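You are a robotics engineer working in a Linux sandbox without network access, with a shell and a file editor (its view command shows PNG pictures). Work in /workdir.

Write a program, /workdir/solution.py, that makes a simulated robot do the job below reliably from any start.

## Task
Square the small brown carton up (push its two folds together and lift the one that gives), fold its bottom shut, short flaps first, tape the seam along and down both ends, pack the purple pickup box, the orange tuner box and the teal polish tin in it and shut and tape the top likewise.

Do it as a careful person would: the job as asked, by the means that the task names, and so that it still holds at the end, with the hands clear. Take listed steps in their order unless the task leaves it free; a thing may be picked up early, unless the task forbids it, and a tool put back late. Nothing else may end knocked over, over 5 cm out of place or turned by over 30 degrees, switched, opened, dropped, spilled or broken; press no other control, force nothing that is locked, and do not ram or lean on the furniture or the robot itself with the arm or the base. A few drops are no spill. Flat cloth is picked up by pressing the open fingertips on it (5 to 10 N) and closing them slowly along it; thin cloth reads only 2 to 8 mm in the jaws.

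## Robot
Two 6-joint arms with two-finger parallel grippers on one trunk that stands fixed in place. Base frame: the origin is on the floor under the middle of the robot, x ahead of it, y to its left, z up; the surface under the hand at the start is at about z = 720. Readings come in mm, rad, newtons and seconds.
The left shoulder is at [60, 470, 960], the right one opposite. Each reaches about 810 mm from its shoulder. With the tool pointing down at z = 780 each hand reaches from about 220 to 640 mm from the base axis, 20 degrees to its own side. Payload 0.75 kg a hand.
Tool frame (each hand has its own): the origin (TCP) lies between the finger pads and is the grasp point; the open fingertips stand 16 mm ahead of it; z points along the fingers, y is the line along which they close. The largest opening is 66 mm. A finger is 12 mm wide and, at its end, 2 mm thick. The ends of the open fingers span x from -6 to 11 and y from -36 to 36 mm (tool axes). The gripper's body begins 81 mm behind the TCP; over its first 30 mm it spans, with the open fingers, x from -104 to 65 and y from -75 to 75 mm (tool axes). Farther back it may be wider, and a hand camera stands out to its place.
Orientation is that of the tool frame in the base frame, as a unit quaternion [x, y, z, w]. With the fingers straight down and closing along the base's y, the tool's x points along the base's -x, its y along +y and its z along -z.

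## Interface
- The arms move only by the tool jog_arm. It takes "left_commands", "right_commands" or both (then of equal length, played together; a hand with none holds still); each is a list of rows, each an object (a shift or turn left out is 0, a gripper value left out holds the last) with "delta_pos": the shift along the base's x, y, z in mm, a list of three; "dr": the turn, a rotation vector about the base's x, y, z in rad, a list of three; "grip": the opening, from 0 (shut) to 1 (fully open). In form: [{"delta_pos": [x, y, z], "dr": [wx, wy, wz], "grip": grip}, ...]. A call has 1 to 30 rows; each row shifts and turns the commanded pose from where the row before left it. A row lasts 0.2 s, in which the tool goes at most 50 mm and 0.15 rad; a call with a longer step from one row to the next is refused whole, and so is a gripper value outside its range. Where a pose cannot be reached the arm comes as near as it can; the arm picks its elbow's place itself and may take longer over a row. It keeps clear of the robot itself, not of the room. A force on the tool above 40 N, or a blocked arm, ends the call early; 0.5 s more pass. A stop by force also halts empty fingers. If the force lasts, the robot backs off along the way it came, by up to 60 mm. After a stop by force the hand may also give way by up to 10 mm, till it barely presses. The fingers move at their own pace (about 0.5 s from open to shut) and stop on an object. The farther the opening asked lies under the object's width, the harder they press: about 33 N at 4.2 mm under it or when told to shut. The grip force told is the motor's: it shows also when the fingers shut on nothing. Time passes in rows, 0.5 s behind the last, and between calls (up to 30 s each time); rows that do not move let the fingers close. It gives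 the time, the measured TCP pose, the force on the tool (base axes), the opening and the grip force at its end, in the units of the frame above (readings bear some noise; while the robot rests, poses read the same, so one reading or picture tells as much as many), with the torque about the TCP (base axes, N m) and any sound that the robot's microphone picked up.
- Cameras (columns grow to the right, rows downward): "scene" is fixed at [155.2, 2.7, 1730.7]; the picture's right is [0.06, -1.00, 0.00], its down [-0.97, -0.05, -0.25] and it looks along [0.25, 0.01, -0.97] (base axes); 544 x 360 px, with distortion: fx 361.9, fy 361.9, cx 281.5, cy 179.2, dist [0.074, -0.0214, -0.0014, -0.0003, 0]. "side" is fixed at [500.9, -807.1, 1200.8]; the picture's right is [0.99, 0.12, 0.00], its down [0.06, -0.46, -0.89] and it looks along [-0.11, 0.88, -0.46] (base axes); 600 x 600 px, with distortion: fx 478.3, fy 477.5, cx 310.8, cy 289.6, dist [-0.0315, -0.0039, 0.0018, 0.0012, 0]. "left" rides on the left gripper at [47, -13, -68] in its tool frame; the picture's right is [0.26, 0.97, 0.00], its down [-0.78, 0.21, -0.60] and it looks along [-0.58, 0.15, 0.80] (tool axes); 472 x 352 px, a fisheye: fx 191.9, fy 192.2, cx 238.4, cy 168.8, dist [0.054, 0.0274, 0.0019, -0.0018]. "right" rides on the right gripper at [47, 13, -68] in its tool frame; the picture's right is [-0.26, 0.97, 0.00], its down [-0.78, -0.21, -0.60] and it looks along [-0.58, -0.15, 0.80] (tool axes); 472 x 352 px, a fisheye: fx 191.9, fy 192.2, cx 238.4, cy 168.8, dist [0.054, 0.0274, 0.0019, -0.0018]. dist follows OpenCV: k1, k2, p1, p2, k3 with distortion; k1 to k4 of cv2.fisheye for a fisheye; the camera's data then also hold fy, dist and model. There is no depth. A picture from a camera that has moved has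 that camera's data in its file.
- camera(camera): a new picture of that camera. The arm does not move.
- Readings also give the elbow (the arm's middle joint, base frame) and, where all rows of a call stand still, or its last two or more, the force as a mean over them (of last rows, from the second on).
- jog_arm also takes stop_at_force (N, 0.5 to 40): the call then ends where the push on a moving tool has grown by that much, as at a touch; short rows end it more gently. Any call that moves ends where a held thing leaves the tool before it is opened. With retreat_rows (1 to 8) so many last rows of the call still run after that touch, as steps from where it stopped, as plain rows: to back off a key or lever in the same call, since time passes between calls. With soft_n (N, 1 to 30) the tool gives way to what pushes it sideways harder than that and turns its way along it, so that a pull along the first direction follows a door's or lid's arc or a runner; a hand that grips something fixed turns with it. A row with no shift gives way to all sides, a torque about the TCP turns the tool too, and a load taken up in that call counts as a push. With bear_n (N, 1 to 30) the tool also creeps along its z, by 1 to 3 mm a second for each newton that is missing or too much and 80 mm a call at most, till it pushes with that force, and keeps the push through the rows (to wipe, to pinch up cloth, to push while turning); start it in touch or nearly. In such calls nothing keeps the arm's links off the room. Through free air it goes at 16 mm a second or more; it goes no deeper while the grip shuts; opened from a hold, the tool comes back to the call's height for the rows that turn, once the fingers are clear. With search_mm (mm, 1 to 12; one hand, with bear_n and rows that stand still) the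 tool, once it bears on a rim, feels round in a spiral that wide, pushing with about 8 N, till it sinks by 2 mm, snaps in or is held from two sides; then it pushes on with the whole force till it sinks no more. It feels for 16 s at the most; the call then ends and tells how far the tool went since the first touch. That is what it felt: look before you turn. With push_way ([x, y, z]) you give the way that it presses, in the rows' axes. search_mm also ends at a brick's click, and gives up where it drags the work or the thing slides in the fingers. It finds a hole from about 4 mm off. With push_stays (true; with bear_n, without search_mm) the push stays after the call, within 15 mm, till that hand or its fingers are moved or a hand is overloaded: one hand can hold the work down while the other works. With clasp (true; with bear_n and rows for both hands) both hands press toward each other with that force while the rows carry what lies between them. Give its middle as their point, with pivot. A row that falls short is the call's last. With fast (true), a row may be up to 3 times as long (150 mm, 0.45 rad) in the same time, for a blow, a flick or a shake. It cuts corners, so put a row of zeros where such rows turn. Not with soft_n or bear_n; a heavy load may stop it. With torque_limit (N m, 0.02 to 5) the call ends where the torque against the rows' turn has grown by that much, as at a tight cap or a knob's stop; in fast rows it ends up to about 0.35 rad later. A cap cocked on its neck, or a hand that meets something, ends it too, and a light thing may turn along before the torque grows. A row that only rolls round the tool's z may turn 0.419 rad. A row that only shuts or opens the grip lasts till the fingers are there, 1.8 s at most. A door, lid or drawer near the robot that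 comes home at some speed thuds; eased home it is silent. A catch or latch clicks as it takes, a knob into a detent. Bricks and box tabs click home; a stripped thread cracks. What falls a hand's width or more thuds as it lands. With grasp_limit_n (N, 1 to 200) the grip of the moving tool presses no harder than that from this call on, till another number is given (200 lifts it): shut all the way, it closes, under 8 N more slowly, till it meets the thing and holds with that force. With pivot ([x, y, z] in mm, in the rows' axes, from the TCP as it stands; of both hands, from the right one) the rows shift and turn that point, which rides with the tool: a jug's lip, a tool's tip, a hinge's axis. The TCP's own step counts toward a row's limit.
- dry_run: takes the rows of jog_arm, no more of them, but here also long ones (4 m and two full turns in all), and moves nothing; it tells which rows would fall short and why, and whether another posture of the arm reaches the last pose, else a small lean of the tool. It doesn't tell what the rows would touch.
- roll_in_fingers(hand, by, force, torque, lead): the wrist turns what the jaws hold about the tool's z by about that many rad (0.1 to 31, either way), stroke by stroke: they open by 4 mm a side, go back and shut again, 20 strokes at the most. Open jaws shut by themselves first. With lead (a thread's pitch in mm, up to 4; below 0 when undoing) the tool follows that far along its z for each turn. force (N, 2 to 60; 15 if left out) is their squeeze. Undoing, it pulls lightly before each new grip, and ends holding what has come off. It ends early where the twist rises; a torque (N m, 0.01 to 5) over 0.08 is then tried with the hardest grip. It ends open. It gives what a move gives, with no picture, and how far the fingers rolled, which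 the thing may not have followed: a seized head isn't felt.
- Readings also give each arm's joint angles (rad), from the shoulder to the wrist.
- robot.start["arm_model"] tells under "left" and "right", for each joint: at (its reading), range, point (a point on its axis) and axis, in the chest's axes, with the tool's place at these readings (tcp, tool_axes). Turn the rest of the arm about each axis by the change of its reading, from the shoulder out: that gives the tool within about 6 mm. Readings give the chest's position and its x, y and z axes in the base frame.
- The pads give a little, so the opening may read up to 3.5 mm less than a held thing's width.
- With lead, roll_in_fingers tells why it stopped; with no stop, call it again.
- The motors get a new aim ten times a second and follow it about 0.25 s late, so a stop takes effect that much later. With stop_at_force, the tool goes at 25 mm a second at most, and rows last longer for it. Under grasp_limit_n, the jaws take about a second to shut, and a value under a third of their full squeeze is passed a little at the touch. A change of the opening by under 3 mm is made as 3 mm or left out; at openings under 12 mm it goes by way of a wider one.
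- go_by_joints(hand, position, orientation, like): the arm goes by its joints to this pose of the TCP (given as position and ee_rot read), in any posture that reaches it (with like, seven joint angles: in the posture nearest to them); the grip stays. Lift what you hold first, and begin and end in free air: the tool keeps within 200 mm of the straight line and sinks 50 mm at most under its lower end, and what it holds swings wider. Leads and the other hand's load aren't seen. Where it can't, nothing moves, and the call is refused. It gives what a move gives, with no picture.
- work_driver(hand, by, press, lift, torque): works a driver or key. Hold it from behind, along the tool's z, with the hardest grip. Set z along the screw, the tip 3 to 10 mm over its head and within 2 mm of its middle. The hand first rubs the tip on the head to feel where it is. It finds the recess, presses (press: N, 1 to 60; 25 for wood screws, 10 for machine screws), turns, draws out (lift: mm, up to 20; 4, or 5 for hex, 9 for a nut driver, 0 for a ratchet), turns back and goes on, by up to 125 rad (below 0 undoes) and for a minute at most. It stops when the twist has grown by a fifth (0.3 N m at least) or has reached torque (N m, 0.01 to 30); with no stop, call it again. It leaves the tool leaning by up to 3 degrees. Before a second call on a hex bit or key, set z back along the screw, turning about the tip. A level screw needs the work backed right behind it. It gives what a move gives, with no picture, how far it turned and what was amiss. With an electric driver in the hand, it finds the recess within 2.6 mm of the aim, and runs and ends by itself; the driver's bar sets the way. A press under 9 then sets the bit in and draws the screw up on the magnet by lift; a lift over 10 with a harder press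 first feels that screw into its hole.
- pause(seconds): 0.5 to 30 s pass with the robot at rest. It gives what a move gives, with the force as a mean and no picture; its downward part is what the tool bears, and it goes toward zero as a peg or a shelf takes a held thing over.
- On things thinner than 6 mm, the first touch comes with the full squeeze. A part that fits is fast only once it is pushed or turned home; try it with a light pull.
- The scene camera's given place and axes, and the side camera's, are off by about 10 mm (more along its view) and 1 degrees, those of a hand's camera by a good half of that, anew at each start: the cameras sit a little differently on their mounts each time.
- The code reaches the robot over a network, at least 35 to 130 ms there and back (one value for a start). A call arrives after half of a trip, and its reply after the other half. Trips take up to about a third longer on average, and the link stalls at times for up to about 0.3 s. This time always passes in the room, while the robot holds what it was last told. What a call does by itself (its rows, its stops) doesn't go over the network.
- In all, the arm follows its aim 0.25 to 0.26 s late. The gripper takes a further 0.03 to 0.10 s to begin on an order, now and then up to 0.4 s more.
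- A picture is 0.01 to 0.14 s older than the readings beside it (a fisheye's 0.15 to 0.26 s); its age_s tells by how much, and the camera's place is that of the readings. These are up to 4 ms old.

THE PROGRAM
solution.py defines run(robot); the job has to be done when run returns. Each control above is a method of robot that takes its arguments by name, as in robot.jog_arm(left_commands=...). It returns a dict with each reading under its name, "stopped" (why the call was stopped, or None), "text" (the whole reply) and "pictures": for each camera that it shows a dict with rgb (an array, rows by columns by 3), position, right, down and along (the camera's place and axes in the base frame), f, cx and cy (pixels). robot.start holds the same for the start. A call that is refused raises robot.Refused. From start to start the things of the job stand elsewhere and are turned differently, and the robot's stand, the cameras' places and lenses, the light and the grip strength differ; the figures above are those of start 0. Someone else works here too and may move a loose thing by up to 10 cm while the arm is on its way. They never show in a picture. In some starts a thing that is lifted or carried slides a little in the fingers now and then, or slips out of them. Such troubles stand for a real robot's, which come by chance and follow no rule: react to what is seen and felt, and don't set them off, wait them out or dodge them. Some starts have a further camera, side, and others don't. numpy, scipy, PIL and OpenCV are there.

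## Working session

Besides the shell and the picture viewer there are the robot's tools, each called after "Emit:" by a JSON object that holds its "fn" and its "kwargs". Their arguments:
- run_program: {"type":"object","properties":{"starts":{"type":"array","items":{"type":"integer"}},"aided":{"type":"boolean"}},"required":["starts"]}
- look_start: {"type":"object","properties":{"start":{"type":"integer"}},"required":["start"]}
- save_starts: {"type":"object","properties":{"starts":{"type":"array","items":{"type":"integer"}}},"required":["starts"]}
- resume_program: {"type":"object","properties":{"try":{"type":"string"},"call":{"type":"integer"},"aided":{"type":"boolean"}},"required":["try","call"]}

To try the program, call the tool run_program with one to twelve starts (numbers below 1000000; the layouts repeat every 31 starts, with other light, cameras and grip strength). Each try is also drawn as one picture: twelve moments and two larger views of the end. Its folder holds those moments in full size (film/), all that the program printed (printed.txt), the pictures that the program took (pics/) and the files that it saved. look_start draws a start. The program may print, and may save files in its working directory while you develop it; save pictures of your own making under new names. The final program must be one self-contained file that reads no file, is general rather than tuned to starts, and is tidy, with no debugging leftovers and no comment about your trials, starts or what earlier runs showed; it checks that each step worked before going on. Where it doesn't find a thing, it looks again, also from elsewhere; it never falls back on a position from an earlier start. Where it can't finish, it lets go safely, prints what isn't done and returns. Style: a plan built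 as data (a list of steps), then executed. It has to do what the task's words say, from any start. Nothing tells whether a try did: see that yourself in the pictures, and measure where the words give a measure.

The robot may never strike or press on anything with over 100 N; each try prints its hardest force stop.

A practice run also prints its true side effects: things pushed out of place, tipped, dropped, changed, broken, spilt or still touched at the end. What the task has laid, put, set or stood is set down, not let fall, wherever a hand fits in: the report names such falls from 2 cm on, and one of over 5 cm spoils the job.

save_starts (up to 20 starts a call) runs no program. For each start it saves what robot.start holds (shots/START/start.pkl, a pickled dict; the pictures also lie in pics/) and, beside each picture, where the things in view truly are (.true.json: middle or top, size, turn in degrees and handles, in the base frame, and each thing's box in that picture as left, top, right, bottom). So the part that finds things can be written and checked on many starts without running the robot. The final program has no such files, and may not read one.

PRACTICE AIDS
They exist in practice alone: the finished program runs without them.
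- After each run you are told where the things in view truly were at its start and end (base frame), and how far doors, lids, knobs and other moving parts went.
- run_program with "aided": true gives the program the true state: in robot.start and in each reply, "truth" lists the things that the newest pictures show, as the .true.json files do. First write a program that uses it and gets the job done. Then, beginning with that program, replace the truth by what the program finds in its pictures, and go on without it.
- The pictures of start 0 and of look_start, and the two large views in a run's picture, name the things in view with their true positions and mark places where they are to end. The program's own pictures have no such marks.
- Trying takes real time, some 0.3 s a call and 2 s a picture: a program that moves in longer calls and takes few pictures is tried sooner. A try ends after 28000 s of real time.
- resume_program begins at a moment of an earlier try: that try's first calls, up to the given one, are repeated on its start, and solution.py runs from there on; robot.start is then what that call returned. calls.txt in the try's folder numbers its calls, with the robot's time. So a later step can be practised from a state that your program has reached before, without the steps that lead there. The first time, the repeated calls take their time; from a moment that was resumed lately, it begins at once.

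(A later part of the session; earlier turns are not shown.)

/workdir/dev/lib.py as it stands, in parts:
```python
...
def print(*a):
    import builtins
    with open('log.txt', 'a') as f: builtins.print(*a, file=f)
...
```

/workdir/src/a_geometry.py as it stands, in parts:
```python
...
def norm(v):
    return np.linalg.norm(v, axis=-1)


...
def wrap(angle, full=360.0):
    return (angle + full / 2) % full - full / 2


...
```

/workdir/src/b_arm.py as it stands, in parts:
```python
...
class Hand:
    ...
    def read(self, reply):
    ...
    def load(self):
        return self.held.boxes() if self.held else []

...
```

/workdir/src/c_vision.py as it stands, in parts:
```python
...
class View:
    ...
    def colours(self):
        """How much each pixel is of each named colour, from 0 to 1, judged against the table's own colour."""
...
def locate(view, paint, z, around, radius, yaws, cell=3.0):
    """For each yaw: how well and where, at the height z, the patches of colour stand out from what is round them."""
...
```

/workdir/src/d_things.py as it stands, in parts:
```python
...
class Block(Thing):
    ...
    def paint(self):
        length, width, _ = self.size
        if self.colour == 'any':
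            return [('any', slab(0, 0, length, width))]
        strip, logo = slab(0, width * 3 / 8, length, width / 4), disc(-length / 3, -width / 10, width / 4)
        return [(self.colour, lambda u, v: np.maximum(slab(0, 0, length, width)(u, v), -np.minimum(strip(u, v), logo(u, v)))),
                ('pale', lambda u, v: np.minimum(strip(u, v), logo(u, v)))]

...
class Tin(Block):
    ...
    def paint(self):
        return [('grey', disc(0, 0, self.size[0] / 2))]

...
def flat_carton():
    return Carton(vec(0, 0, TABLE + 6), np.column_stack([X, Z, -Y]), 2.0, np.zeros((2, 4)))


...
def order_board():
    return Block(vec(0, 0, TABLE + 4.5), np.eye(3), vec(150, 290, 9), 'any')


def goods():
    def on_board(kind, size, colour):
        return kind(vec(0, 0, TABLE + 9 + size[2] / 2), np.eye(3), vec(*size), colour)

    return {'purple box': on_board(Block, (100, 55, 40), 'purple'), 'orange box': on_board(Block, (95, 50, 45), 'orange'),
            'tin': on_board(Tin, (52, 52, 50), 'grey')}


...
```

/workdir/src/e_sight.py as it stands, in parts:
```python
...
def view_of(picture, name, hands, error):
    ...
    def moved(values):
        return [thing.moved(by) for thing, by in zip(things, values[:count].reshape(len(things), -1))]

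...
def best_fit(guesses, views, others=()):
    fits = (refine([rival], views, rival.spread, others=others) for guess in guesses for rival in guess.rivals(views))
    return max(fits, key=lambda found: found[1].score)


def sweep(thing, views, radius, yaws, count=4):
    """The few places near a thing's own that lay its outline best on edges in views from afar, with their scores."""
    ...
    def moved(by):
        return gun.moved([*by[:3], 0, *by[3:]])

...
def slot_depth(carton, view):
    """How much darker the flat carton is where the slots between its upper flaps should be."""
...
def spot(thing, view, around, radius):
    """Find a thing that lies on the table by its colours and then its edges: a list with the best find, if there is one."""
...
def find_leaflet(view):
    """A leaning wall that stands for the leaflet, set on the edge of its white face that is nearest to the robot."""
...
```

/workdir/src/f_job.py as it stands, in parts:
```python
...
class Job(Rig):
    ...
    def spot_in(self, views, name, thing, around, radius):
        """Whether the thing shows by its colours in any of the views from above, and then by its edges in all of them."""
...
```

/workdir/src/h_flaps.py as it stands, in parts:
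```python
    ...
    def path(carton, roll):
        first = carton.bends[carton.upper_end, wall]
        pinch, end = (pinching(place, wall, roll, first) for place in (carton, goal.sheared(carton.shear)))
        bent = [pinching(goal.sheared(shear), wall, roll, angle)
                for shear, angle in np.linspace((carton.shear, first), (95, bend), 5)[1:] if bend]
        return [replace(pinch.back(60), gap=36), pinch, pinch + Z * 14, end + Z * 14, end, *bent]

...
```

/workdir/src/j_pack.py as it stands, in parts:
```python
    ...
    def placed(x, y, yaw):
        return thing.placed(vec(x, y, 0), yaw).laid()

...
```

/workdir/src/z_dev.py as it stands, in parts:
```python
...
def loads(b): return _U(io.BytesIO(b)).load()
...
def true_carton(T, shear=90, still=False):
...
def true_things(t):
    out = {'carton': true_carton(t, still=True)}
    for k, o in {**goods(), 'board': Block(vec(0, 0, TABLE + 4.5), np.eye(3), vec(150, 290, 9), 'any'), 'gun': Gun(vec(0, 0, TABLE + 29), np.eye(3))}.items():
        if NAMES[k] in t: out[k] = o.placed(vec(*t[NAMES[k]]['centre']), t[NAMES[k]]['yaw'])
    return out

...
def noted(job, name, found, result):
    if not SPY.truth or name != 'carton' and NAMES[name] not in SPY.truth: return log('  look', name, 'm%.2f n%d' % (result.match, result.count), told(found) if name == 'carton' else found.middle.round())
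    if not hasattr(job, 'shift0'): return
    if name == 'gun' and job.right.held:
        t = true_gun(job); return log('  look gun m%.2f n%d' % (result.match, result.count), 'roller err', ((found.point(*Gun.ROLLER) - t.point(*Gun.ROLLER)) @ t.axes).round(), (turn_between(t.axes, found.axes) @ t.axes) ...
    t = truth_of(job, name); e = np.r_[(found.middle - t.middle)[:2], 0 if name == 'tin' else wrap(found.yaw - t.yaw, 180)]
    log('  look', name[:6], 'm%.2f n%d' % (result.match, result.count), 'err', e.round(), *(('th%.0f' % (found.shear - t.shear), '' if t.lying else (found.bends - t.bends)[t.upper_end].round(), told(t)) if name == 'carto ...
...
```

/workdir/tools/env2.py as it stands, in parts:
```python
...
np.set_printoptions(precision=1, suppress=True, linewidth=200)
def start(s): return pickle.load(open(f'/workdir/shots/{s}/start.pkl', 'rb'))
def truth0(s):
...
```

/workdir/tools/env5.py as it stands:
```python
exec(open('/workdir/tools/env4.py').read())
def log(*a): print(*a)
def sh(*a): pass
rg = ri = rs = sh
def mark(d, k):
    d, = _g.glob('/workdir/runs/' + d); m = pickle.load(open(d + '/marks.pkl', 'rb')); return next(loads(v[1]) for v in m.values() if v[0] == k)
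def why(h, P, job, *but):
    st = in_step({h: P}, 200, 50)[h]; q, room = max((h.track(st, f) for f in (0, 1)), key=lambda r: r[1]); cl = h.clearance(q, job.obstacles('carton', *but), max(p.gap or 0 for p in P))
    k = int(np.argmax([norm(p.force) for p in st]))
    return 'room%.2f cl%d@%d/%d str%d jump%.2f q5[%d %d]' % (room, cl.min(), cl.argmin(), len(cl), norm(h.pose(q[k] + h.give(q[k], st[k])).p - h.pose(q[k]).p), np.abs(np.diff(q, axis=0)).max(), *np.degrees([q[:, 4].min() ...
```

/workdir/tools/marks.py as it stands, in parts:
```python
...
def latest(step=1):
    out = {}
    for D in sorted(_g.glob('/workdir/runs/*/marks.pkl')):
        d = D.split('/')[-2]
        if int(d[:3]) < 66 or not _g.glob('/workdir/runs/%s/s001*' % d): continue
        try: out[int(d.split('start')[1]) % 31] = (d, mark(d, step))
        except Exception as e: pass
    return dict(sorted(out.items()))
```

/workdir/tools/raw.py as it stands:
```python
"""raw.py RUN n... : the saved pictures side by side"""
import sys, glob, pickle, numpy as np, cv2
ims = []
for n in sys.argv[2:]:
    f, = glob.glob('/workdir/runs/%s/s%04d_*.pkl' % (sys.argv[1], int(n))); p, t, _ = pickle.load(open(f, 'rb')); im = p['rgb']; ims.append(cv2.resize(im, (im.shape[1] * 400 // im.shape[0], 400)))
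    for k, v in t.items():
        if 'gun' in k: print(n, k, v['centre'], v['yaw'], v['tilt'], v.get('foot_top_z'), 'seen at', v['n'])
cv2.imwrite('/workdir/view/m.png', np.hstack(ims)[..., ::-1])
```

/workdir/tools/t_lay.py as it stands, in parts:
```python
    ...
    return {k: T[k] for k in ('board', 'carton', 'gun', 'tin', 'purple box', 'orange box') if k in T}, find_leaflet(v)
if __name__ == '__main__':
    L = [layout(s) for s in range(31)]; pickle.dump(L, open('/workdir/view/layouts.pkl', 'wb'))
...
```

Emit:
{"fn": "resume_program", "kwargs": {"try": "084_start77", "call": 605}}

```text
start 77: the program ran to its end; ended at 1088 s after 9 calls; force stops 0; side effects: order pickup is still touched; picture: runs/085_start77/film.png
truly, at the start (base frame, mm): small brown carton middle [313.0, -117.0, 722.0], turned -87.0 degrees; purple pickup box middle [484.0, 107.0, 749.0], turned -167.0 degrees; small brown carton inside top [268.0, -119.0, 793.0], turned -87.0 degrees; orange tuner box middle [468.0, 201.0, 751.0], turned -174.0 degrees; teal polish tin middle [452.0, 295.0, 754.0], turned -170.0 degrees; order board middle [468.0, 201.0, 724.0], turned -170.0 degrees; small brown carton left wall middle [310.0, -82.0, 728.0], turned to 2.0 degrees (shut 90.0, open 0.0); small brown carton left top flap middle [393.0, -77.0, 728.0], turned to 0.0 degrees (shut 90.0, open 0.0); small brown carton front top flap middle [399.0, -112.0, 722.0], turned to 0.0 degrees (shut 90.0, open 0.0); small brown carton back wall middle [321.0, -256.0, 731.0], turned to 178.0 degrees (shut 90.0, open 0.0); small brown carton left bottom flap middle [228.0, -87.0, 728.0], turned to 0.0 degrees (shut 90.0, open 0.0); small brown carton front bottom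 flap middle [226.0, -122.0, 722.0], turned to 0.0 degrees (shut 90.0, open 0.0); small brown carton back top flap middle [407.0, -251.0, 731.0], turned to 0.0 degrees (shut 90.0, open 0.0); small brown carton back bottom flap middle [235.0, -261.0, 731.0], turned to 0.0 degrees (shut 90.0, open 0.0); small brown carton right wall middle [323.0, -292.0, 724.0], turned to 2.0 degrees (shut 90.0, open 0.0); small brown carton right top flap middle [405.0, -287.0, 724.0], turned to -0.0 degrees (shut 90.0, open 0.0)
truly, at the end (base frame, mm): small brown carton middle [362.0, -240.0, 772.0], turned 126.0 degrees; purple pickup box middle [277.0, 148.0, 876.0], turned -86.0 degrees; small brown carton inside top [420.0, -198.0, 728.0], turned 126.0 degrees; orange tuner box middle [468.0, 201.0, 751.0], turned -174.0 degrees; teal polish tin middle [452.0, 295.0, 754.0], turned -170.0 degrees; order board middle [468.0, 201.0, 724.0], turned -170.0 degrees; small brown carton right top flap middle [354.0, -109.0, 855.0], turned to 0.0 degrees (shut 90.0, open 0.0); small brown carton right wall middle [354.0, -109.0, 772.0], turned to 87.3 degrees (shut 90.0, open 0.0); small brown carton right bottom flap middle [377.0, -137.0, 726.0], turned to 89.9 degrees (shut 90.0, open 0.0); small brown carton back top flap middle [473.0, -150.0, 859.0], turned to 0.3 degrees (shut 90.0, open 0.0); small brown carton back wall middle [474.0, -150.0, 772.0], turned to 92.7 degrees (shut 90.0, open 0.0); small brown carton front top flap middle [362.0, -240.0, 859.0], turned to 0.4 degrees (shut 90.0, open 0.0); small brown carton back bottom flap middle [445.0, -171.0, 722.0], turned to 90.2 degrees (shut 90.0, open 0.0)
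truly, parts that move: small brown carton left wall turns from 90 (shut) to 0 (open) degrees: 2 at the start, 2 to 135 on the way, 87.3 at the end; small brown carton left top flap turns from 90 (shut) to 0 (open) degrees: 0 at the start, 0 to 0 on the way, 0 at the end; small brown carton front top flap turns from 90 (shut) to 0 (open) degrees: 0 at the start, -1.9 to 2.1 on the way, 0.4 at the end; small brown carton back wall turns from 90 (shut) to 0 (open) degrees: 178 at the start, 45 to 178 on the way, 92.7 at the end; small brown carton left bottom flap turns from 90 (shut) to 0 (open) degrees: 0 at the start, -5 to 124.3 on the way, 89.9 at the end; small brown carton front bottom flap turns from 90 (shut) to 0 (open) degrees: 0 at the start, 0 to 90.4 on the way, 90.2 at the end; small brown carton back top flap turns from 90 (shut) to 0 (open) degrees: 0 at the start, -1.3 to 4.1 on the way, 0.3 at the end; small brown carton back bottom flap turns from 90 (shut) to 0 (open) degrees: 0 at the start, -2.8 to 90.3 on the way, 90.2 at the end
[269.6, 183.4, 754.8] [1.208, 1.178, 0.0, 0.719, 0.271, 0.723, -0.607] [-3.3, -8.0, 1.4] [165.9, -189.0, 1020.0]
[268.1, 179.6, 755.1] [1.21, 1.175, 0.0, 0.719, 0.264, 0.752, -0.599] [2.4, 8.6, -3.3] None ["right joints allow a turn about the tool's z of: [3.665, -2.443]"]
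[267.3, 178.6, 773.2] [1.21, 1.14, 0.0, 0.721, 0.253, 0.791, -0.579] [0.7, 5.0, -5.3] None ["right joints allow a turn about the tool's z of: [3.491, -2.443]"]
[266.8, 178.2, 781.8] [1.21, 1.131, 0.0, 0.705, 0.248, 0.827, -0.569] [1.0, 1.3, -5.3] None ["right joints allow a turn about the tool's z of: [3.491, -2.443]"]
[265.3, 174.8, 785.2] [1.21, 1.124, 0.0, 0.702, 0.241, 0.86, -0.559] [2.9, 7.6, -7.9] None ["right joints allow a turn about the tool's z of: [3.491, -2.443]"]
[265.3, 174.7, 796.0] [1.21, 1.121, 0.0, 0.667, 0.229, 0.909, -0.541] [3.4, 8.7, -9.4] None ["right joints allow a turn about the tool's z of: [3.491, -2.443]"]
[266.1, 176.1, 812.6] [1.21, 1.117, 0.0, 0.618, 0.218, 0.969, -0.524] [4.0, 11.2, -8.3] None ["right joints allow a turn about the tool's z of: [3.491, -2.443]"]
[267.3, 179.0, 835.3] [1.21, 1.11, 0.0, 0.555, 0.209, 1.031, -0.504] [4.2, 9.1, -8.1] None ["right joints allow a turn about the tool's z of: [3.491, -2.443]"]
[267.4, 180.1, 857.8] [1.21, 1.101, 0.0, 0.496, 0.202, 1.094, -0.492] [4.0, 8.5, -6.5] None ["right joints allow a turn about the tool's z of: [3.491, -2.443]"]
[268.3, 183.8, 907.3] [1.21, 1.079, 0.0, 0.391, 0.197, 1.178, -0.476] [-0.5, -0.9, -3.9] None ["right joints allow a turn about the tool's z of: [3.491, -2.618]"]
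```

```bash
cd /workdir; cat src/e_sight.py | sed -n 1,150p; cat runs/084_start73/log.txt | cut -c1-150 | head -12; python3 tools/raw.py 084_start73 $(ls runs/084_start73 | grep -E '^s[0-9]+_' | head -4 | cut -c2-5 | tr '\n' ' ') > /dev/null
```

```text
# ---------------------------------------------------------------------------------------------------------------------
# Looking: pictures, finding things in them, and the calibration of cameras and joints
# ---------------------------------------------------------------------------------------------------------------------
def mounted(view, zero_error, mount_error):
    """Where a hand's camera truly was, given the errors of the joints' zeros and of its mount."""
    told, true = view.hand.pose(view.told), view.hand.pose(view.told + zero_error)
    camera = view.given.moved(np.r_[told.R @ mount_error[:3], told.R @ mount_error[3:]])
    return camera.moved(np.r_[true.p - told.p, turn_between(told.R, true.R)], told.p)


def view_of(picture, name, hands, error):
    view = View(picture)
    view.name, view.hand = name, next((hand for hand in hands if hand.name == name), None)
    if view.hand:
        view.told = view.hand.joints - view.hand.zero_error
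        view.camera = mounted(view, view.hand.zero_error, view.hand.mount_error)
    else:
        view.camera = view.given.moved(error)
    for hand in hands:
        elbow, wrist, tcp, forearm, _, tool = hand.links(hand.joints)
        parts = gripper_parts(hand.gap, hand.side)
        for part in parts[:3] if hand is view.hand else parts:
            view.leave_out(tcp + part @ tool.T, 7 if hand is view.hand else 2)
        if hand is not view.hand:
            cube = CORNERS @ forearm.T * 36
            for a, b in ((hand.shoulder, elbow), (elbow, wrist), (wrist, tcp - tool[:, 2] * 150)):
                view.leave_out(np.concatenate([a + cube, b + cube]), 2)
    return view


def refine(things, views, spread=(12, 12, 4), blurs=(4, 3, 2, 1.5, 1, 0.8, 0.7), start=None, others=()):
    """The things moved onto their edges in the views, and how well they match there. Others may hide them."""
    count = len(spread) * len(things)
    screens = [box.corners()[BOX_FACES] for other in others for box in other.boxes()]

    def moved(values):
        return [thing.moved(by) for thing, by in zip(things, values[:count].reshape(len(things), -1))]

    def model(values):
        shown, result = moved(values), []
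        for view, by in zip(views, values[count:].reshape(-1, 6)):
            outline = outline_of(shown, view.camera.place)
            result.append((view, view.camera.moved(by), Outline(outline.edges, np.concatenate([outline.faces, *screens]))))
        return result

    wobbles = [vec(2, 2, 2, 0.4, 0.4, 0.4) * bool(view.hand and len(views) > 1) for view in views]
    spreads = np.concatenate([np.tile(spread, len(things)), *wobbles])
    result = fit(model, np.zeros(len(spreads)), spreads, blurs, None if start is None else np.r_[start, np.zeros(6 * len(views))])
    return moved(result.values), result


def best_fit(guesses, views, others=()):
    fits = (refine([rival], views, rival.spread, others=others) for guess in guesses for rival in guess.rivals(views))
    return max(fits, key=lambda found: found[1].score)


def sweep(thing, views, radius, yaws, count=4):
    """The few places near a thing's own that lay its outline best on edges in views from afar, with their scores."""
    dx, dy = np.meshgrid(*[np.arange(-radius, radius + 1, 3.0)] * 2)
    scores = np.zeros((len(yaws), *dx.shape))
    for view in views:
        slopes = [cv2.Sobel(view.marks, -1, *order, scale=0.2) for order in ((1, 0), (0, 1))]
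        layers = []
        for angle in np.arange(0, 180, 22.5):
            size = norm(slopes[0] * cosd(angle) + slopes[1] * sind(angle)).astype(np.float32)
            size = size ** 2 / (size ** 2 + 0.07 ** 2)
            layers.append((cv2.GaussianBlur(size, (0, 0), 0.8) - cv2.GaussianBlur(size, (0, 0), 5)) * view.usable)
        for score, yaw in zip(scores, yaws):
            outline = thing.moved([0, 0, yaw]).outline(view.camera.place)
            which, share, pixels, normals = outline.pieces(view, view.camera, 9, everywhere=True)
            points = outline.points(which, share)
            steps = [(view.camera.pixel(points + way * 40) - view.camera.pixel(points - way * 40)) / 80 for way in (X, Y)]
            for pixel, normal, a, b in zip(pixels, normals, *steps):
                layer = layers[round(azimuth(normal) / 22.5) % 8]
                score += sample(layer, pixel + dx[..., None] * a + dy[..., None] * b)
    found = []
    for _ in range(count):
        k, row, column = np.unravel_index(scores.argmax(), scores.shape)
        found.append((scores[k, row, column], thing.moved([dx[row, column], dy[row, column], yaws[k]])))
        scores[max(k - 2, 0):k + 3, max(row - 3, 0):row + 4, max(column - 3, 0):column + 4] = -np.inf
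    return found


def tinted(gun, views):
    """The shift and turn at which the held gun's silhouette covers the strong colours in the views, and how much of it does."""
    def moved(by):
        return gun.moved([*by[:3], 0, *by[3:]])

    def cover(by):
        sums, bodies = np.zeros(2), moved(by).bodies()
        for view, tint in zip(views, tints):
            mask = np.zeros(tint.shape[:2], np.uint8)
            for body in bodies:
                hull = cv2.convexHull(np.round(view.camera.pixel(body) * 16).astype(np.int32))
                cv2.fillConvexPoly(mask, hull, 255, cv2.LINE_AA, 4)
            sums += mask.ravel().astype(np.float32) @ tint.reshape(-1, 2) / 255
        return sums

    def cost(by):
        vivid, area = cover(by)
        return 8 * norm(by / vec(8, 4, 4, 8, 2)) ** 2 + area - 2 * vivid

    tints = []
    for view in views:
        strength = view.redness + view.yellowness
        vivid = above(strength, np.percentile(strength[view.usable > 0], 80) + 0.25, 0.3)
        tints.append(np.dstack([vivid * view.usable, view.usable]).astype(np.float32))
    _, by = minimise(cost, (0, 12), (0, 8), (0, 8), (0, 5, -5, 10, -10, 15), (0, 3))
    vivid, area = cover(by)
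    return by, vivid / (area + 200)


def on_handle(gun, view):
    """The gun moved till its handle lies on the red band that the holding hand sees, and how clear the band's sides are.

    The band's width at either end tells how far that end is from the camera."""
    def redness(along, across):
        points = gun.middle + (face + along[:, None, None] * X + across[:, None] * Y) @ gun.axes.T
        return cv2.GaussianBlur(sample(red, view.camera.pixel(points)), (0, 0), 2).clip(0)

    def side(best):
        lean, column = np.unravel_index(best, sums.shape)
        return across[column] + leans[lean] * vec(-0.05, 0.05)

    red, face, eye = view.rgb.astype(np.float32) @ np.float32((1, -2, 1)), vec(*Gun.FACE), (view.camera.place - gun.middle) @ gun.axes
    along, across, leans = np.arange(-8, -90, -1.0), np.arange(-25, 25, 0.1), np.arange(-160, 161, 2)
    band = redness(along, across)
    slope = np.gradient(band / (band.max(1, keepdims=True) + 20), axis=1)
    columns = np.arange(len(across))[:, None] + leans[:, None, None] * np.linspace(-0.5, 0.5, len(along))
    sums = sample(slope, np.stack(np.broadcast_arrays(columns, np.arange(len(along))), -1)).sum(2)
    left, right = side(sums.argmax()), side(sums.argmin())
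    middle, scale, ahead = (left + right) / 2, Gun.BREADTH / np.maximum(right - left, 5), np.arange(-23, 37, 0.25)
    end = ahead[np.gradient(redness(ahead, middle[0] + np.arange(-4, 5)).mean(1)).argmin()]
    head, tail, tip = (eye + (face + (x, middle[k], 0) - eye) * scale[k] for x, k in ((along[0], 0), (along[-1], 1), (end, 0)))
    way = unit(head - tail)
    turned = gun.moved([0, 0, 0, *np.degrees(np.cross(X, way))])
    shift = gun.point(*head + way * ((tip - head) @ way)) - turned.point(*face)
    return replace(turned, middle=turned.middle + shift), min(sums.max(), -sums.min())


def slot_depth(carton, view):
    """How much darker the flat carton is where the slots between its upper flaps should be."""
    along, out = np.meshgrid(np.arange(-14, 15, 2.0), np.r_[-112:-58:4, 60:114:4])
    points = carton.at(-1, 1) + along[..., None] * carton.axes[:, 0] + out[..., None] * carton.axes[:, 2]
    pixels = view.camera.pixel(points)
    tones = sample(view.tone, pixels)[(sample(view.usable, pixels) > 0.99).all(1)]
    return np.median(tones) - tones.mean(0).min() if len(tones) else 0.0

0 == 0 look round and calibrate t0
21 look round and calibrate: the carton is not to be seen
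21 TROUBLE [('survey', 1408), ('find', 1374)] 
26 FAILED PY.truth else '') ~~~~~~~~^^^^^^^^^^^^^^^ File "solution.py", line 2615, in truth_of if name == 'carton': t = true_carton(SPY.truth, job.car
```

View /workdir/view/m.png

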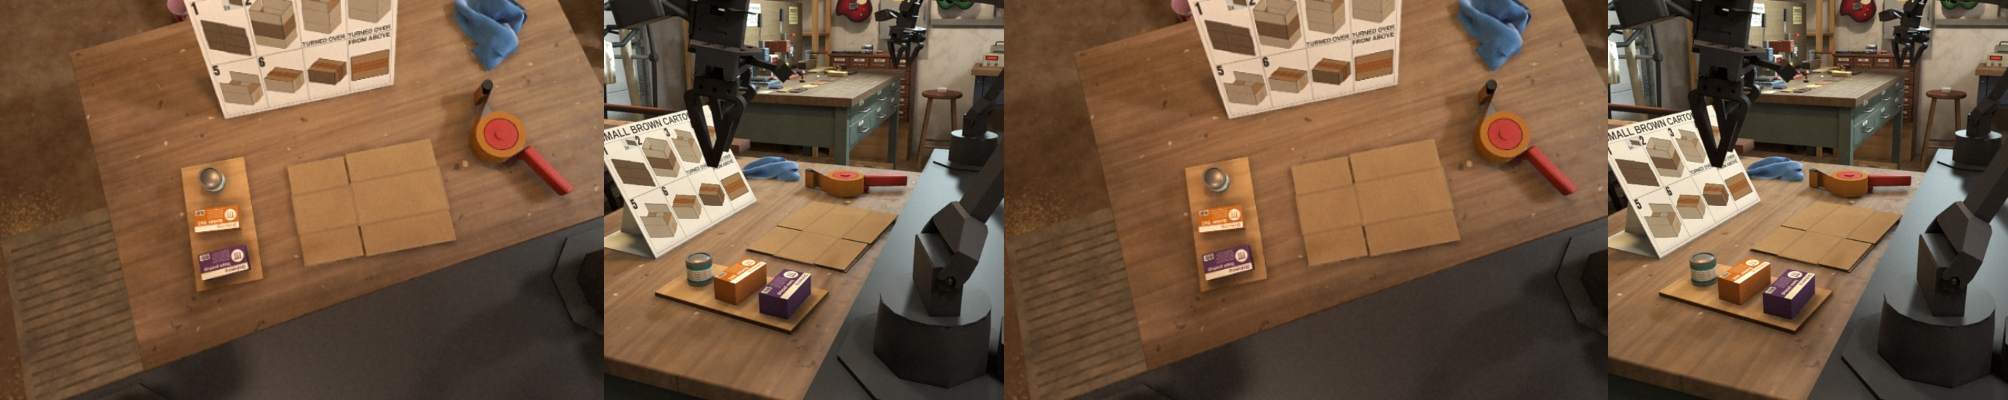

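```bash
cd /workdir; sed -n 150,215p src/e_sight.py; grep -n "class View" -A48 src/c_vision.py; cat tools/t_find.py | head -30
```

```text
def spot(thing, view, around, radius):
    """Find a thing that lies on the table by its colours and then its edges: a list with the best find, if there is one."""
    top = TABLE + 8 if isinstance(thing, Carton) else thing.middle[2] + thing.size[2] / 2 * (not isinstance(thing, Tin))
    plain = len(thing.paint()) == 1
    yaws = [0] if isinstance(thing, Tin) else range(0, 180 if plain else 360, 4 if plain else 6)
    peaks = locate(view, thing.paint(), top, around, radius, yaws, 4.0 if plain and len(yaws) > 1 else 2.5)
    peaks, fits = sorted(peaks, key=lambda peak: -peak[0]), []
    needed = 0.97 if isinstance(thing, Block) and thing.colour != 'any' else 0
    for k, (score, yaw, place) in enumerate(peaks):
        if score < max(0.25, 0.8 * peaks[0][0]) or len(fits) > 3 or any(abs(wrap(yaw - peak[1])) < 20 for peak in peaks[:k]):
            continue
        guess = thing.placed(place, yaw)
        if isinstance(thing, Carton):
            guess = max(guess, guess.moved([0, 0, 180]), key=lambda carton: slot_depth(carton, view))
        (found,), result = best_fit([guess], [view])
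        if result.match > max(0.3, needed - score) and (not isinstance(thing, Gun) or found.red_handle([view]) > 3):
            fits.append((score + result.match / 3, found))
    return [found for _, found in sorted(fits, key=lambda found: found[0])[-1:]]


def find_leaflet(view):
    """A leaning wall that stands for the leaflet, set on the edge of its white face that is nearest to the robot."""
    white = cv2.morphologyEx((view.colours['white'] * view.usable > 0.7).astype(np.uint8), cv2.MORPH_CLOSE, np.ones((5, 5)))
    _, labels, stats, _ = cv2.connectedComponentsWithStats(white)
    points = view.camera.on_level(np.argwhere(labels > 0)[:, ::-1], TABLE)
    inside = (points[:, 0] > 480) & (points[:, 0] < 1100) & (np.abs(points[:, 1]) < 650)
    parts = labels[labels > 0]
    if inside.sum() < 300:
        return []
    hull = cv2.convexHull(points[inside & (parts == np.bincount(parts[inside]).argmax()), :2].astype(np.float32))[:, 0]
    hull = cv2.approxPolyDP(hull, 8, True)[:, 0]
    a, b = max(zip(hull, np.roll(hull, -1, 0)), key=lambda side: side[0][1] - side[1][1])
    axes = turn(Z, azimuth(a - b) - 90) @ turn(Y, 20)
    return [Box(at_height((a + b) / 2, TABLE) + axes @ vec(50, 0, 140), axes, vec(100, max(norm(a - b), 420) + 30, 300))]


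def align(view, things):
    """How the view's camera has to be moved to see the things where they are taken to be, or None."""
    outline = outline_of(things, view.camera.place)

    def model(by):
        return [(view, view.given.moved(by), outline)]

    spread, step = ([16] * 3 + [4] * 3, 3) if view.hand else ([14] * 3 + [1.5] * 3, 1)
    tries = np.concatenate([np.zeros((1, 3)), CORNERS, np.eye(3) * 2, np.eye(3) * -2]) * step
    rough = max((fit(model, np.zeros(6), spread, (7, 6, 5, 4, 3, 2, 1.5), np.r_[0, 0, 0, angles]) for angles in tries),
                key=lambda result: result.score)
    fine = fit(model, np.zeros(6), spread, (2, 1.5, 1, 1), rough.values)
    return fine.values if fine.match > 0.42 and fine.count > 50 else None


def bundle(things, starts, hands, blurs, loose=(30, 30, 3)):
    """Fit the things, the cameras and the joints' zeros together, from how each view is taken to lie off.

    Sets the hands' errors and the views' cameras; a view that fits ill with the rest is left out."""
    wobble, first = [1.5, 1.5, 1.5, 0.3, 0.3, 0.3], 24 + 3 * len(things)

    def parts(values):
        arms = {hand: (np.radians(part[:6]), part[6:]) for hand, part in zip(hands, values[:24].reshape(2, 12))}
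        moved = [thing.moved(by) for thing, by in zip(things, values[24:first].reshape(-1, 3))]
        return moved, arms, dict(zip(starts, values[first:].reshape(-1, 6)))

    def model(values):
        moved, arms, offs = parts(values)
68:class View:
69-    """A picture with its camera, and which of its pixels are not taken up by the robot."""
70-
71-    def __init__(self, picture):
72-        self.given = self.camera = Camera.of(picture)
73-        self.rgb, self.hand, self.told = picture['rgb'], None, None
74-        red, green, blue = np.log(cv2.GaussianBlur(self.rgb.astype(np.float32), (0, 0), 0.7) + 6).transpose(2, 0, 1)
75-        self.tone, self.redness, self.yellowness = (red + green + blue) / 3, red - green, green - blue
76-        self.marks = np.dstack([self.tone, 2.0 * self.yellowness - 2.4 * self.redness, 0.5 * (red - blue)])
77-        self.usable = np.zeros(self.tone.shape, np.float32)
78-        self.usable[3:-3, 3:-3] = 1
79-        if self.camera.fisheye:
80-            rows, columns = np.indices(self.tone.shape)
81-            self.usable *= np.hypot(columns - self.camera.centre[0], rows - self.camera.centre[1]) < 226
82-
83-    def leave_out(self, points, margin=3):
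84-        """Ignore the pixels covered by the convex body with these corners."""
85-        pairs = (points[:, None] + points[None]).reshape(-1, 3) / 2
86-        ahead = pairs[unit(pairs - self.camera.place) @ self.camera.axes[:, 2] > 0.15]
87-        if len(ahead):
88-            hull = cv2.convexHull(np.round(self.camera.pixel(ahead)).astype(np.int32))
89-            cv2.fillPoly(self.usable, [hull], 0)
90-            cv2.polylines(self.usable, [hull], True, 0, 2 * margin + 1)
91-
92-    @cached_property
93-    def colours(self):
94-        """How much each pixel is of each named colour, from 0 to 1, judged against the table's own colour."""
95-        x, y = np.meshgrid(np.arange(220, 590, 8.0), np.arange(-600, 380, 8.0))
96-        pixels = self.camera.pixel(np.dstack([x, y, np.full_like(x, TABLE)]))
97-        planes = np.dstack([self.tone, self.redness, self.yellowness])
98-        seen = sample(planes, pixels)[sample(self.usable, pixels) > 0.99]
99-        tone, redness, yellowness = np.median(seen if len(seen) > 50 else planes[self.usable > 0], axis=0)
100-        r, y = (self.redness - redness) / (redness + yellowness), (self.yellowness - yellowness) / (redness + yellowness)
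101-        hue = np.degrees(np.arctan2(self.yellowness, self.redness) - np.arctan2(yellowness, redness))
102-        maps = {'card': above(hue, 3.8, 4) * above(r + y, -0.45, 0.2) * above(-hue, -25, 5),
103-                'purple': above(-y, 0.65, 0.3) * above(r, -0.45, 0.2),
104-                'orange': above(r + y, 0.55, 0.4) * above(y, 0.2, 0.2),
105-                'red': above(r, 0.55, 0.3) * above(-y, -0.3, 0.3),
106-                'white': above(-r - y, 0.35, 0.2) * above(self.tone - tone, 0.4, 0.2),
107-                'grey': above(-r - y, 0.25, 0.3)}
108-        maps['any'] = np.max(list(maps.values()), axis=0)
109-        weakest = np.log(self.rgb.min(2) + 6.0)
110-        maps['pale'] = above(weakest - cv2.GaussianBlur(weakest, (0, 0), 4), 0.08, 0.16)
111-        return {name: share.astype(np.float32) for name, share in maps.items()}
112-
113-    def edge_strength(self, pixels, normals, offsets):
114-        """How much like an edge the picture is, from 0 to 1, at the offsets across each piece of outline."""
115-        along = normals[..., ::-1] * (1, -1)
116-        grid = pixels[:, None] + normals[:, None] * offsets[:, None]
"""t_find.py RUNGLOB: for every (scene, side, right) triple of a lying gun, what each view's spot gives"""
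exec(open('/workdir/tools/env5.py').read())
for d in sorted(_g.glob('/workdir/runs/' + sys.argv[1])):
    try: job = mark(os.path.basename(d), 1)
    except Exception: continue
    fs = {int(os.path.basename(f)[1:5]): f for f in _g.glob(d + '/s*.pkl')}
    ns = [n for n in sorted(fs) if fs[n].endswith('scene.pkl') and fs.get(n + 2, '').endswith('right.pkl') and fs.get(n + 1, '').endswith('side.pkl') and n > 45][:int(sys.argv[2])]
    for n in ns:
        V = [shot(fs[k], None, job.errors) for k in (n, n + 1, n + 2)]; t = V[0][1]['red tape gun']; V = [v for v, _ in V]
        if t['tilt'] > 3: continue
        true = job.things['gun'].placed(vec(*t['centre']) + job.shift0, t['yaw']); out = []; C = []
        def err(f): return np.r_[(f.middle - true.middle)[:2], wrap(f.yaw - true.yaw)].round()
        for v in V:
            f = spot(true, v, true.middle + vec(20, -20, 0), 170)
            out.append('%s %s' % (v.name[:2], err(f) if f else None))
            if f: C.append(f)
        if C:
            (f,), r = best_fit(C, V); out.append('=> %s m%.2f s%.0f' % (err(f), r.match, r.score))
        (f,), r = best_fit([true], V); out.append('true %s m%.2f s%.0f' % (err(f), r.match, r.score))
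        print(os.path.basename(d), n, t['centre'][:2], *out, flush=True)
```

```bash
cd /workdir; cat > /tmp/a.py <<'E'
exec(open('/workdir/tools/env5.py').read())
f=sorted(_g.glob('/workdir/runs/084_start73/s*_scene.pkl'))[0]
p,t,hs=pickle.load(open(f,'rb')); v=view_of(p,'scene',loads(hs),np.zeros(6))
th=flat_carton()
peaks=sorted(locate(v,th.paint(),TABLE+8,vec(400,-150,0),280,range(0,180,4),4.0),key=lambda p:-p[0])
print([(round(s,2),y,pl.round()) for s,y,pl in peaks[:3]], true_carton(t,2).middle, true_carton(t,2).yaw)
print(find_leaflet(v)[0].middle)
cv2.imwrite('/workdir/view/m.png',np.hstack([(v.colours[k]*255).astype(np.uint8) for k in('card','white')]+[np.clip(128+8*np.degrees(np.arctan2(v.yellowness,v.redness)-np.median(np.arctan2(v.yellowness,v.redness)[150:250,200:450])),0,255).astype(np.uint8)]))
E
python3 /tmp/a.py; grep -n "def locate" -A26 src/c_vision.py; grep -n "def paint" -A3 src/d_things.py | tail -5; ls shots | wc -l
```

```text
[(np.float32(0.32), 84, array([ 360., -134.,  728.])), (np.float32(0.31), 80, array([ 364., -130.,  728.])), (np.float32(0.28), 88, array([ 364., -134.,  728.]))] [ 366.4 -110.6  726.5] -97.73661250118207
[746.6 -87.7 834.5]
236:def locate(view, paint, z, around, radius, yaws, cell=3.0):
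237-    """For each yaw: how well and where, at the height z, the patches of colour stand out from what is round them."""
238-    reach = np.arange(-70, 71) * cell
239-    u, v = np.meshgrid(reach, reach)
240-    half = int(max(np.hypot(u, v)[shape(u, v) < 15].max() for _, shape in paint) / cell) + 1
241-    u, v = np.meshgrid(*[np.arange(-half, half + 1) * cell] * 2)
242-    x, y = np.meshgrid(*[np.arange(-int(radius / cell) - half, int(radius / cell) + half + 1) * cell] * 2)
243-    pixels = view.camera.pixel(at_height(around, z) + x[..., None] * X + y[..., None] * Y)
244-    maps = {name: (sample(view.colours[name], pixels) - 0.15) * sample(view.usable, pixels) for name, _ in paint}
245-    peaks = []
246-    for yaw in yaws:
247-        score = 0
248-        for name, shape in paint:
249-            d = shape(u * cosd(yaw) + v * sind(yaw), v * cosd(yaw) - u * sind(yaw))
250-            inside, ring = d < 0, (d > 2) & (d < 15)
251-            kernel = (inside / inside.sum() - ring / ring.sum()) / len(paint)
252-            score = score + cv2.matchTemplate(maps[name], kernel.astype(np.float32), cv2.TM_CCORR)
253-        row, column = np.unravel_index(score.argmax(), score.shape)
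254-        peaks.append((score[row, column], yaw, at_height(around, z) + vec(x[0, column + half], y[row + half, 0], 0)))
255-    return peaks
--
229:    def paint(self):
230-        return [('card', slab(0, 0, LONG + SHORT, 2 * (LONG_HINGE + FLAP)))]
231-
232-    def outline(self, eye):
31
```

View /workdir/view/m.png

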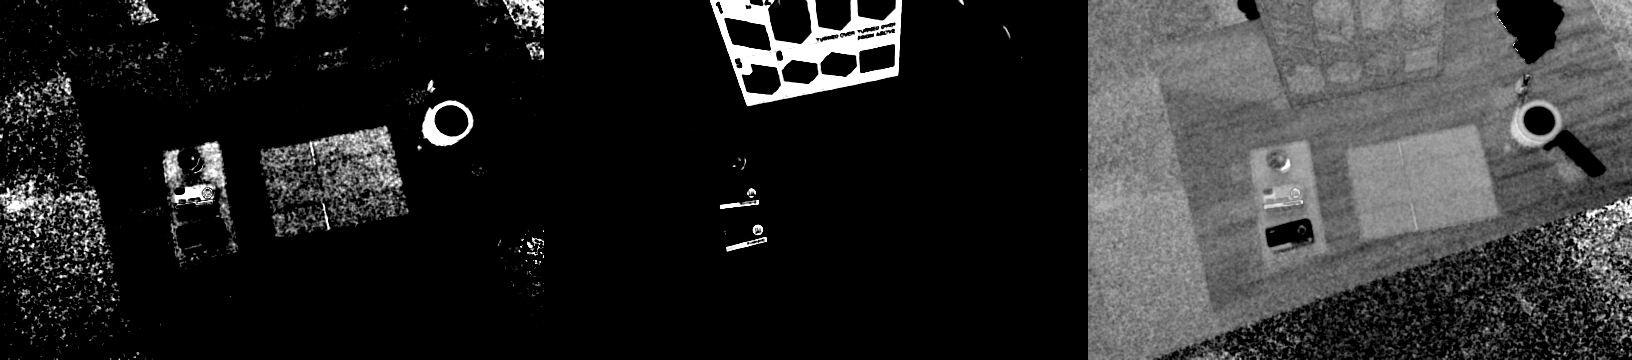

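Emit:
{"fn": "save_starts", "kwargs": {"starts": [2000,2001,2002,2003,2004,2005,2006,2007,2008,2009,2010,2011,2012,2013,2014,2015,2016,2017,2018,2019]}}

```text
shots/2000: start.pkl, pics/000_scene.true.json, pics/000_right.true.json, pics/000_left.true.json, pics/000_side.true.json
shots/2001: start.pkl, pics/000_scene.true.json, pics/000_right.true.json, pics/000_left.true.json, pics/000_side.true.json
shots/2002: start.pkl, pics/000_scene.true.json, pics/000_right.true.json, pics/000_left.true.json, pics/000_side.true.json
shots/2003: start.pkl, pics/000_scene.true.json, pics/000_right.true.json, pics/000_left.true.json, pics/000_side.true.json
shots/2004: start.pkl, pics/000_scene.true.json, pics/000_right.true.json, pics/000_left.true.json, pics/000_side.true.json
shots/2005: start.pkl, pics/000_scene.true.json, pics/000_right.true.json, pics/000_left.true.json, pics/000_side.true.json
shots/2006: start.pkl, pics/000_scene.true.json, pics/000_right.true.json, pics/000_left.true.json, pics/000_side.true.json
shots/2007: start.pkl, pics/000_scene.true.json, pics/000_right.true.json, pics/000_left.true.json, pics/000_side.true.json
shots/2008: start.pkl, pics/000_scene.true.json, pics/000_right.true.json, pics/000_left.true.json, pics/000_side.true.json
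shots/2009: start.pkl, pics/000_scene.true.json, pics/000_right.true.json, pics/000_left.true.json, pics/000_side.true.json
shots/2010: start.pkl, pics/000_scene.true.json, pics/000_right.true.json, pics/000_left.true.json, pics/000_side.true.json
shots/2011: start.pkl, pics/000_scene.true.json, pics/000_right.true.json, pics/000_left.true.json, pics/000_side.true.json
shots/2012: start.pkl, pics/000_scene.true.json, pics/000_right.true.json, pics/000_left.true.json, pics/000_side.true.json
shots/2013: start.pkl, pics/000_scene.true.json, pics/000_right.true.json, pics/000_left.true.json, pics/000_side.true.json
shots/2014: start.pkl, pics/000_scene.true.json, pics/000_right.true.json, pics/000_left.true.json, pics/000_side.true.json
shots/2015: start.pkl, pics/000_scene.true.json, pics/000_right.true.json, pics/000_left.true.json, pics/000_side.true.json
shots/2016: start.pkl, pics/000_scene.true.json, pics/000_right.true.json, pics/000_left.true.json, pics/000_side.true.json
shots/2017: start.pkl, pics/000_scene.true.json, pics/000_right.true.json, pics/000_left.true.json, pics/000_side.true.json
shots/2018: start.pkl, pics/000_scene.true.json, pics/000_right.true.json, pics/000_left.true.json, pics/000_side.true.json
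shots/2019: start.pkl, pics/000_scene.true.json, pics/000_right.true.json, pics/000_left.true.json, pics/000_side.true.json
```

```bash
cd /workdir; ls shots | tr '\n' ' '; ls shots/2000 shots/2000/pics; ls tools; for d in runs/*; do f=$(ls $d/s000[1-9]_scene.pkl 2>/dev/null | head -1); [ -n "$f" ] && echo ${d##*_start}; done | sort -nu | tr '\n' ' '
```

```text
0 1 10 11 12 13 14 15 16 17 18 19 2 20 2000 2001 2002 2003 2004 2005 2006 2007 2008 2009 2010 2011 2012 2013 2014 2015 2016 2017 2018 2019 21 22 23 24 25 26 27 28 29 3 30 4 5 6 7 8 9 shots/2000:
pics
start.pkl

shots/2000/pics:
000_left.json
000_left.png
000_left.true.json
000_right.json
000_right.png
000_right.true.json
000_scene.json
000_scene.png
000_scene.true.json
000_side.json
000_side.png
000_side.true.json
chroma.py
closeups.pkl
common.py
env.py
env2.py
env3.py
env4.py
env5.py
first.sh
fitk.py
flaps.py
guns.pkl
last.sh
layouts.py
log.sh
marks.py
mock.py
mock_x.py
mockall.sh
mont.py
pic.py
raw.py
rips.py
show.py
sub.py
sum.sh
t_back.py
t_cal.py
t_cal2.py
t_design.py
t_fetch.py
t_find.py
t_gun.py
t_gun2.py
t_gun3.py
t_gun4.py
t_gun5.py
t_gun6.py
t_hand.py
t_lay.py
t_open.py
t_pack.py
t_reg.py
t_sag.py
t_sat.py
t_spot.py
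t_survey.py
t_tin.py
t_top.py
t_turn.py
t_x.py
tape.sh
tape2.py
tape3.py
tops.py
undef.py
up.py
v.sh
walls.py
zoom.py
0 1 2 3 5 7 12 17 21 24 25 27 30 32 33 34 35 36 37 38 39 40 41 42 43 44 45 46 47 48 49 50 51 52 53 54 55 56 57 58 59 60 61 62 66 67 68 69 70 71 72 73 74 75 76 77 78 
```

```bash
cd /workdir; cat tools/env4.py | head -20; cat > tools/t_first.py <<'E'
"""t_first.py [part]: the first finds in the scene picture, over all starts at hand"""
exec(open('/workdir/tools/env5.py').read())
import json
def cases():
    seen = set()
    for d in sorted(_g.glob('/workdir/runs/*'), reverse=True):
        s = d.split('start')[-1]; fs = sorted(_g.glob(d + '/s000[1-9]_scene.pkl'))
        if s in seen or not fs: continue
        try: p, t, hs = pickle.load(open(fs[0], 'rb')); H = loads(hs); T = true_things(t); v = view_of(p, 'scene', H, np.zeros(6))
        except Exception as e: continue
        seen.add(s); yield 'r' + s, v, T
    for d in sorted(_g.glob('/workdir/shots/*')):
        st = pickle.load(open(d + '/start.pkl', 'rb')); H = [Hand('left'), Hand('right')]
        for h in H: h.read(st)
        t = {}
        for f in _g.glob(d + '/pics/*.true.json'):
            j = json.load(open(f))
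            for x in (j if isinstance(j, list) else j.get('things', [])): t[x['name'].replace('small brown ', '')] = x
        yield 's' + os.path.basename(d), view_of(st['pictures']['scene'], 'scene', H, np.zeros(6)), true_things(t)
if __name__ == '__main__':
  class R: start = {'pictures': {}}
  for k, (name, v, T) in enumerate(cases()):
    if len(sys.argv) > 1 and k % 2 != int(sys.argv[1]): continue
    job = Job.__new__(Job); job.things = {}; job.left, job.right = Hand('left'), Hand('right'); job.noted = lambda *a: None; job.leaflet = find_leaflet(v); out = []
    wanted = [('carton', flat_carton(), vec(400, -150, 0), 280), ('board', order_board(), vec(420, 200, 0), 280), *((n, th, vec(420, 200, 0), 330) for n, th in goods().items())]
    sc = max(p[0] for p in locate(v, flat_carton().paint(), TABLE + 8, vec(400, -150, 0), 280, range(0, 180, 4), 4.0))
    for n, *search in wanted[:int(os.environ.get('N', 5))]:
        ok = job.spot_in([v], n, *search)
        if not ok: out.append(n[:3] + ' NONE')
        elif n in T:
            e = norm((job.things[n].middle - T[n].middle)[:2]); a = 0 if n == 'tin' else abs(wrap(job.things[n].yaw - T[n].yaw, 360 if n == 'carton' else 180))
            if e > 50 or a > 6: out.append('%s WRONG %.0f %.0f' % (n[:3], e, a))
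    print(name, '%.2f' % sc, *out, end='; ', flush=True)
E
(N=2 python3 tools/t_first.py 0 > /tmp/o0 2>&1 & N=2 python3 tools/t_first.py 1 > /tmp/o1 2>&1; wait); cat /tmp/o0 /tmp/o1
```

```text
exec(open('/workdir/tools/env2.py').read())
_z = open('/workdir/src/z_dev.py').read()
exec(_z[_z.index('def true_carton'):_z.index('def true_things')]); exec(_z[_z.index('def gun_true'):_z.index('def true_gun')])
def job_of(d):
    m = pickle.load(open(d + '/marks.pkl', 'rb')); return loads(m[max(m)][1])
def shots(d, *ns):
    job = job_of(d); V = []
    for n in ns:
        f, = _g.glob('%s/s%04d_*.pkl' % (d, n)); v, t = shot(f, None, job.errors); V.append(v); job.left, job.right = job.hands = loads(pickle.load(open(f, 'rb'))[2])
    return job, V, t
def crop(im, px, half, scale):
    x, y = (np.asarray(px) * scale).astype(int); im = cv2.copyMakeBorder(im, half, half, half, half, cv2.BORDER_CONSTANT); x = np.clip(x, 0, im.shape[1] - 2 * half); y = np.clip(y, 0, im.shape[0] - 2 * half); return im[y:y + 2 * half, x:x + 2 * half]
r78 0.71; r76 0.65; r74 0.63; r72 0.27; r70 0.47; r68 0.86; r66 0.75; r61 0.60; r59 0.56; r57 0.54; r55 0.72; r51 0.39; r52 0.89; r47 0.38; r45 0.46; r42 0.62; r40 0.65 car NONE; r37 0.52; r43 0.69; r34 0.59; r48 0.57 car NONE; r36 0.59; r30 0.82; r17 0.74; r25 0.90; r5 0.57; r27 0.77; r2 0.87; r1 0.89; s1 0.60 boa NONE; s11 0.25 car NONE; s13 0.44 boa NONE; s15 0.44 boa NONE; s17 0.56 boa NONE; s19 0.65; s20 0.30; s2001 0.35 boa NONE; s2003 0.35 car NONE; s2005 0.54 boa NONE; s2007 0.51; s2009 0.55; s2011 0.55 boa NONE; s2013 0.10 car NONE; s2015 0.42; s2017 0.40; s2019 0.42; s22 0.36; s24 0.50; s26 0.52; s28 0.29 boa NONE; s3 0.32 boa NONE; s4 0.58; s6 0.27; s8 0.29; r77 0.66; r75 0.78; r73 0.32 car NONE; r71 0.61; r69 0.95; r67 0.67; r62 0.80; r60 0.47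; r58 0.71; r56 0.79; r54 0.53; r50 0.46 boa NONE; r49 0.87; r46 0.59; r44 0.34; r41 0.69; r39 0.60 car NONE; r35 0.51; r33 0.83; r53 0.58; r38 0.74; r32 0.73; r21 0.92; r0 0.48; r7 0.86; r3 0.75; r24 0.72; r12 0.64; s0 0.27; s10 0.38; s12 0.32; s14 0.38 boa NONE; s16 0.47; s18 0.43; s2 0.41; s2000 0.50; s2002 0.35 boa NONE; s2004 0.65; s2006 0.35 car NONE boa NONE; s2008 0.44; s2010 0.46 boa NONE; s2012 0.53; s2014 0.52 boa WRONG 328 61; s2016 0.90; s2018 0.51; s21 0.71; s23 0.60 car NONE; s25 0.64; s27 0.44; s29 0.40; s30 0.42; s5 0.31; s7 0.89; s9 0.35; 
```

```bash
cd /workdir; cat > /tmp/a.py <<'E'
exec(open('/workdir/tools/t_first.py').read().replace("__name__ == '__main__'","0"))
for name,v,T in cases():
    if name not in ('r40','r48','r39','s23','r73','r72','s11','s2003','s2006','r50'): continue
    key='board' if name=='r50' else 'carton'
    th=flat_carton() if key=='carton' else order_board()
    peaks=sorted(locate(v,th.paint(),TABLE+8,T[key].middle,280,range(0,180,4),4.0),key=lambda p:-p[0])
    g=th.placed(peaks[0][2],peaks[0][1])
    if key=='carton': g=max(g,g.moved([0,0,180]),key=lambda c:slot_depth(c,v))
    (f,),r=best_fit([g],[v]); S=sweep(g,[v],33,np.arange(-6,7,2)); (f2,),r2=best_fit([x for _,x in S[:3]],[v])
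    e=lambda f:np.r_[(f.middle-T[key].middle)[:2],wrap(f.yaw-T[key].yaw)].round()
    print(name,'%.2f'%peaks[0][0],e(g),'->',e(f),'m%.2f n%d'%(r.match,r.count),'| sweep',e(f2),'m%.2f n%d'%(r2.match,r2.count), len(spot(th,v,T[key].middle,280)))
E
python3 /tmp/a.py
```

```text
r73 0.32 [ -4. -24.   2.] -> [ -9. -15.  -1.] m0.36 n119 | sweep [ -9. -15.  -1.] m0.40 n119 1
r72 0.27 [-8. -8. -1.] -> [-8. -5. -1.] m0.56 n146 | sweep [-8. -5. -1.] m0.57 n146 1
r50 0.53 [28.  8. -5.] -> [23. 10. -0.] m0.80 n75 | sweep [23. 10. -0.] m0.83 n75 1
r40 0.66 [ 20. -40.   1.] -> [ 15. -38.  -1.] m0.36 n146 | sweep [ 15. -38.  -1.] m0.36 n146 1
r39 0.61 [-12. -12.   0.] -> [-16.  -8.  -1.] m0.35 n109 | sweep [-16.  -8.  -1.] m0.36 n109 1
r48 0.57 [-16.  16.  -1.] -> [-14.  16.  -1.] m0.39 n138 | sweep [-15.  15.  -0.] m0.32 n137 1
s11 0.25 [24. 16. -2.] -> [19. 16. -2.] m0.41 n109 | sweep [19. 16. -1.] m0.42 n109 0
s2003 0.36 [ 28. 236. -10.] -> [ 30. 242.  -9.] m0.19 n109 | sweep [ 20. 211.  -7.] m0.18 n102 0
s2006 0.35 [ 64.  28. -89.] -> [ 66.  22. -88.] m0.28 n77 | sweep [ 89.   5. -90.] m0.28 n74 0
s23 0.59 [ 24. -12.   3.] -> [ 19. -11.   0.] m0.37 n121 | sweep [ 19. -12.   0.] m0.37 n121 1
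```

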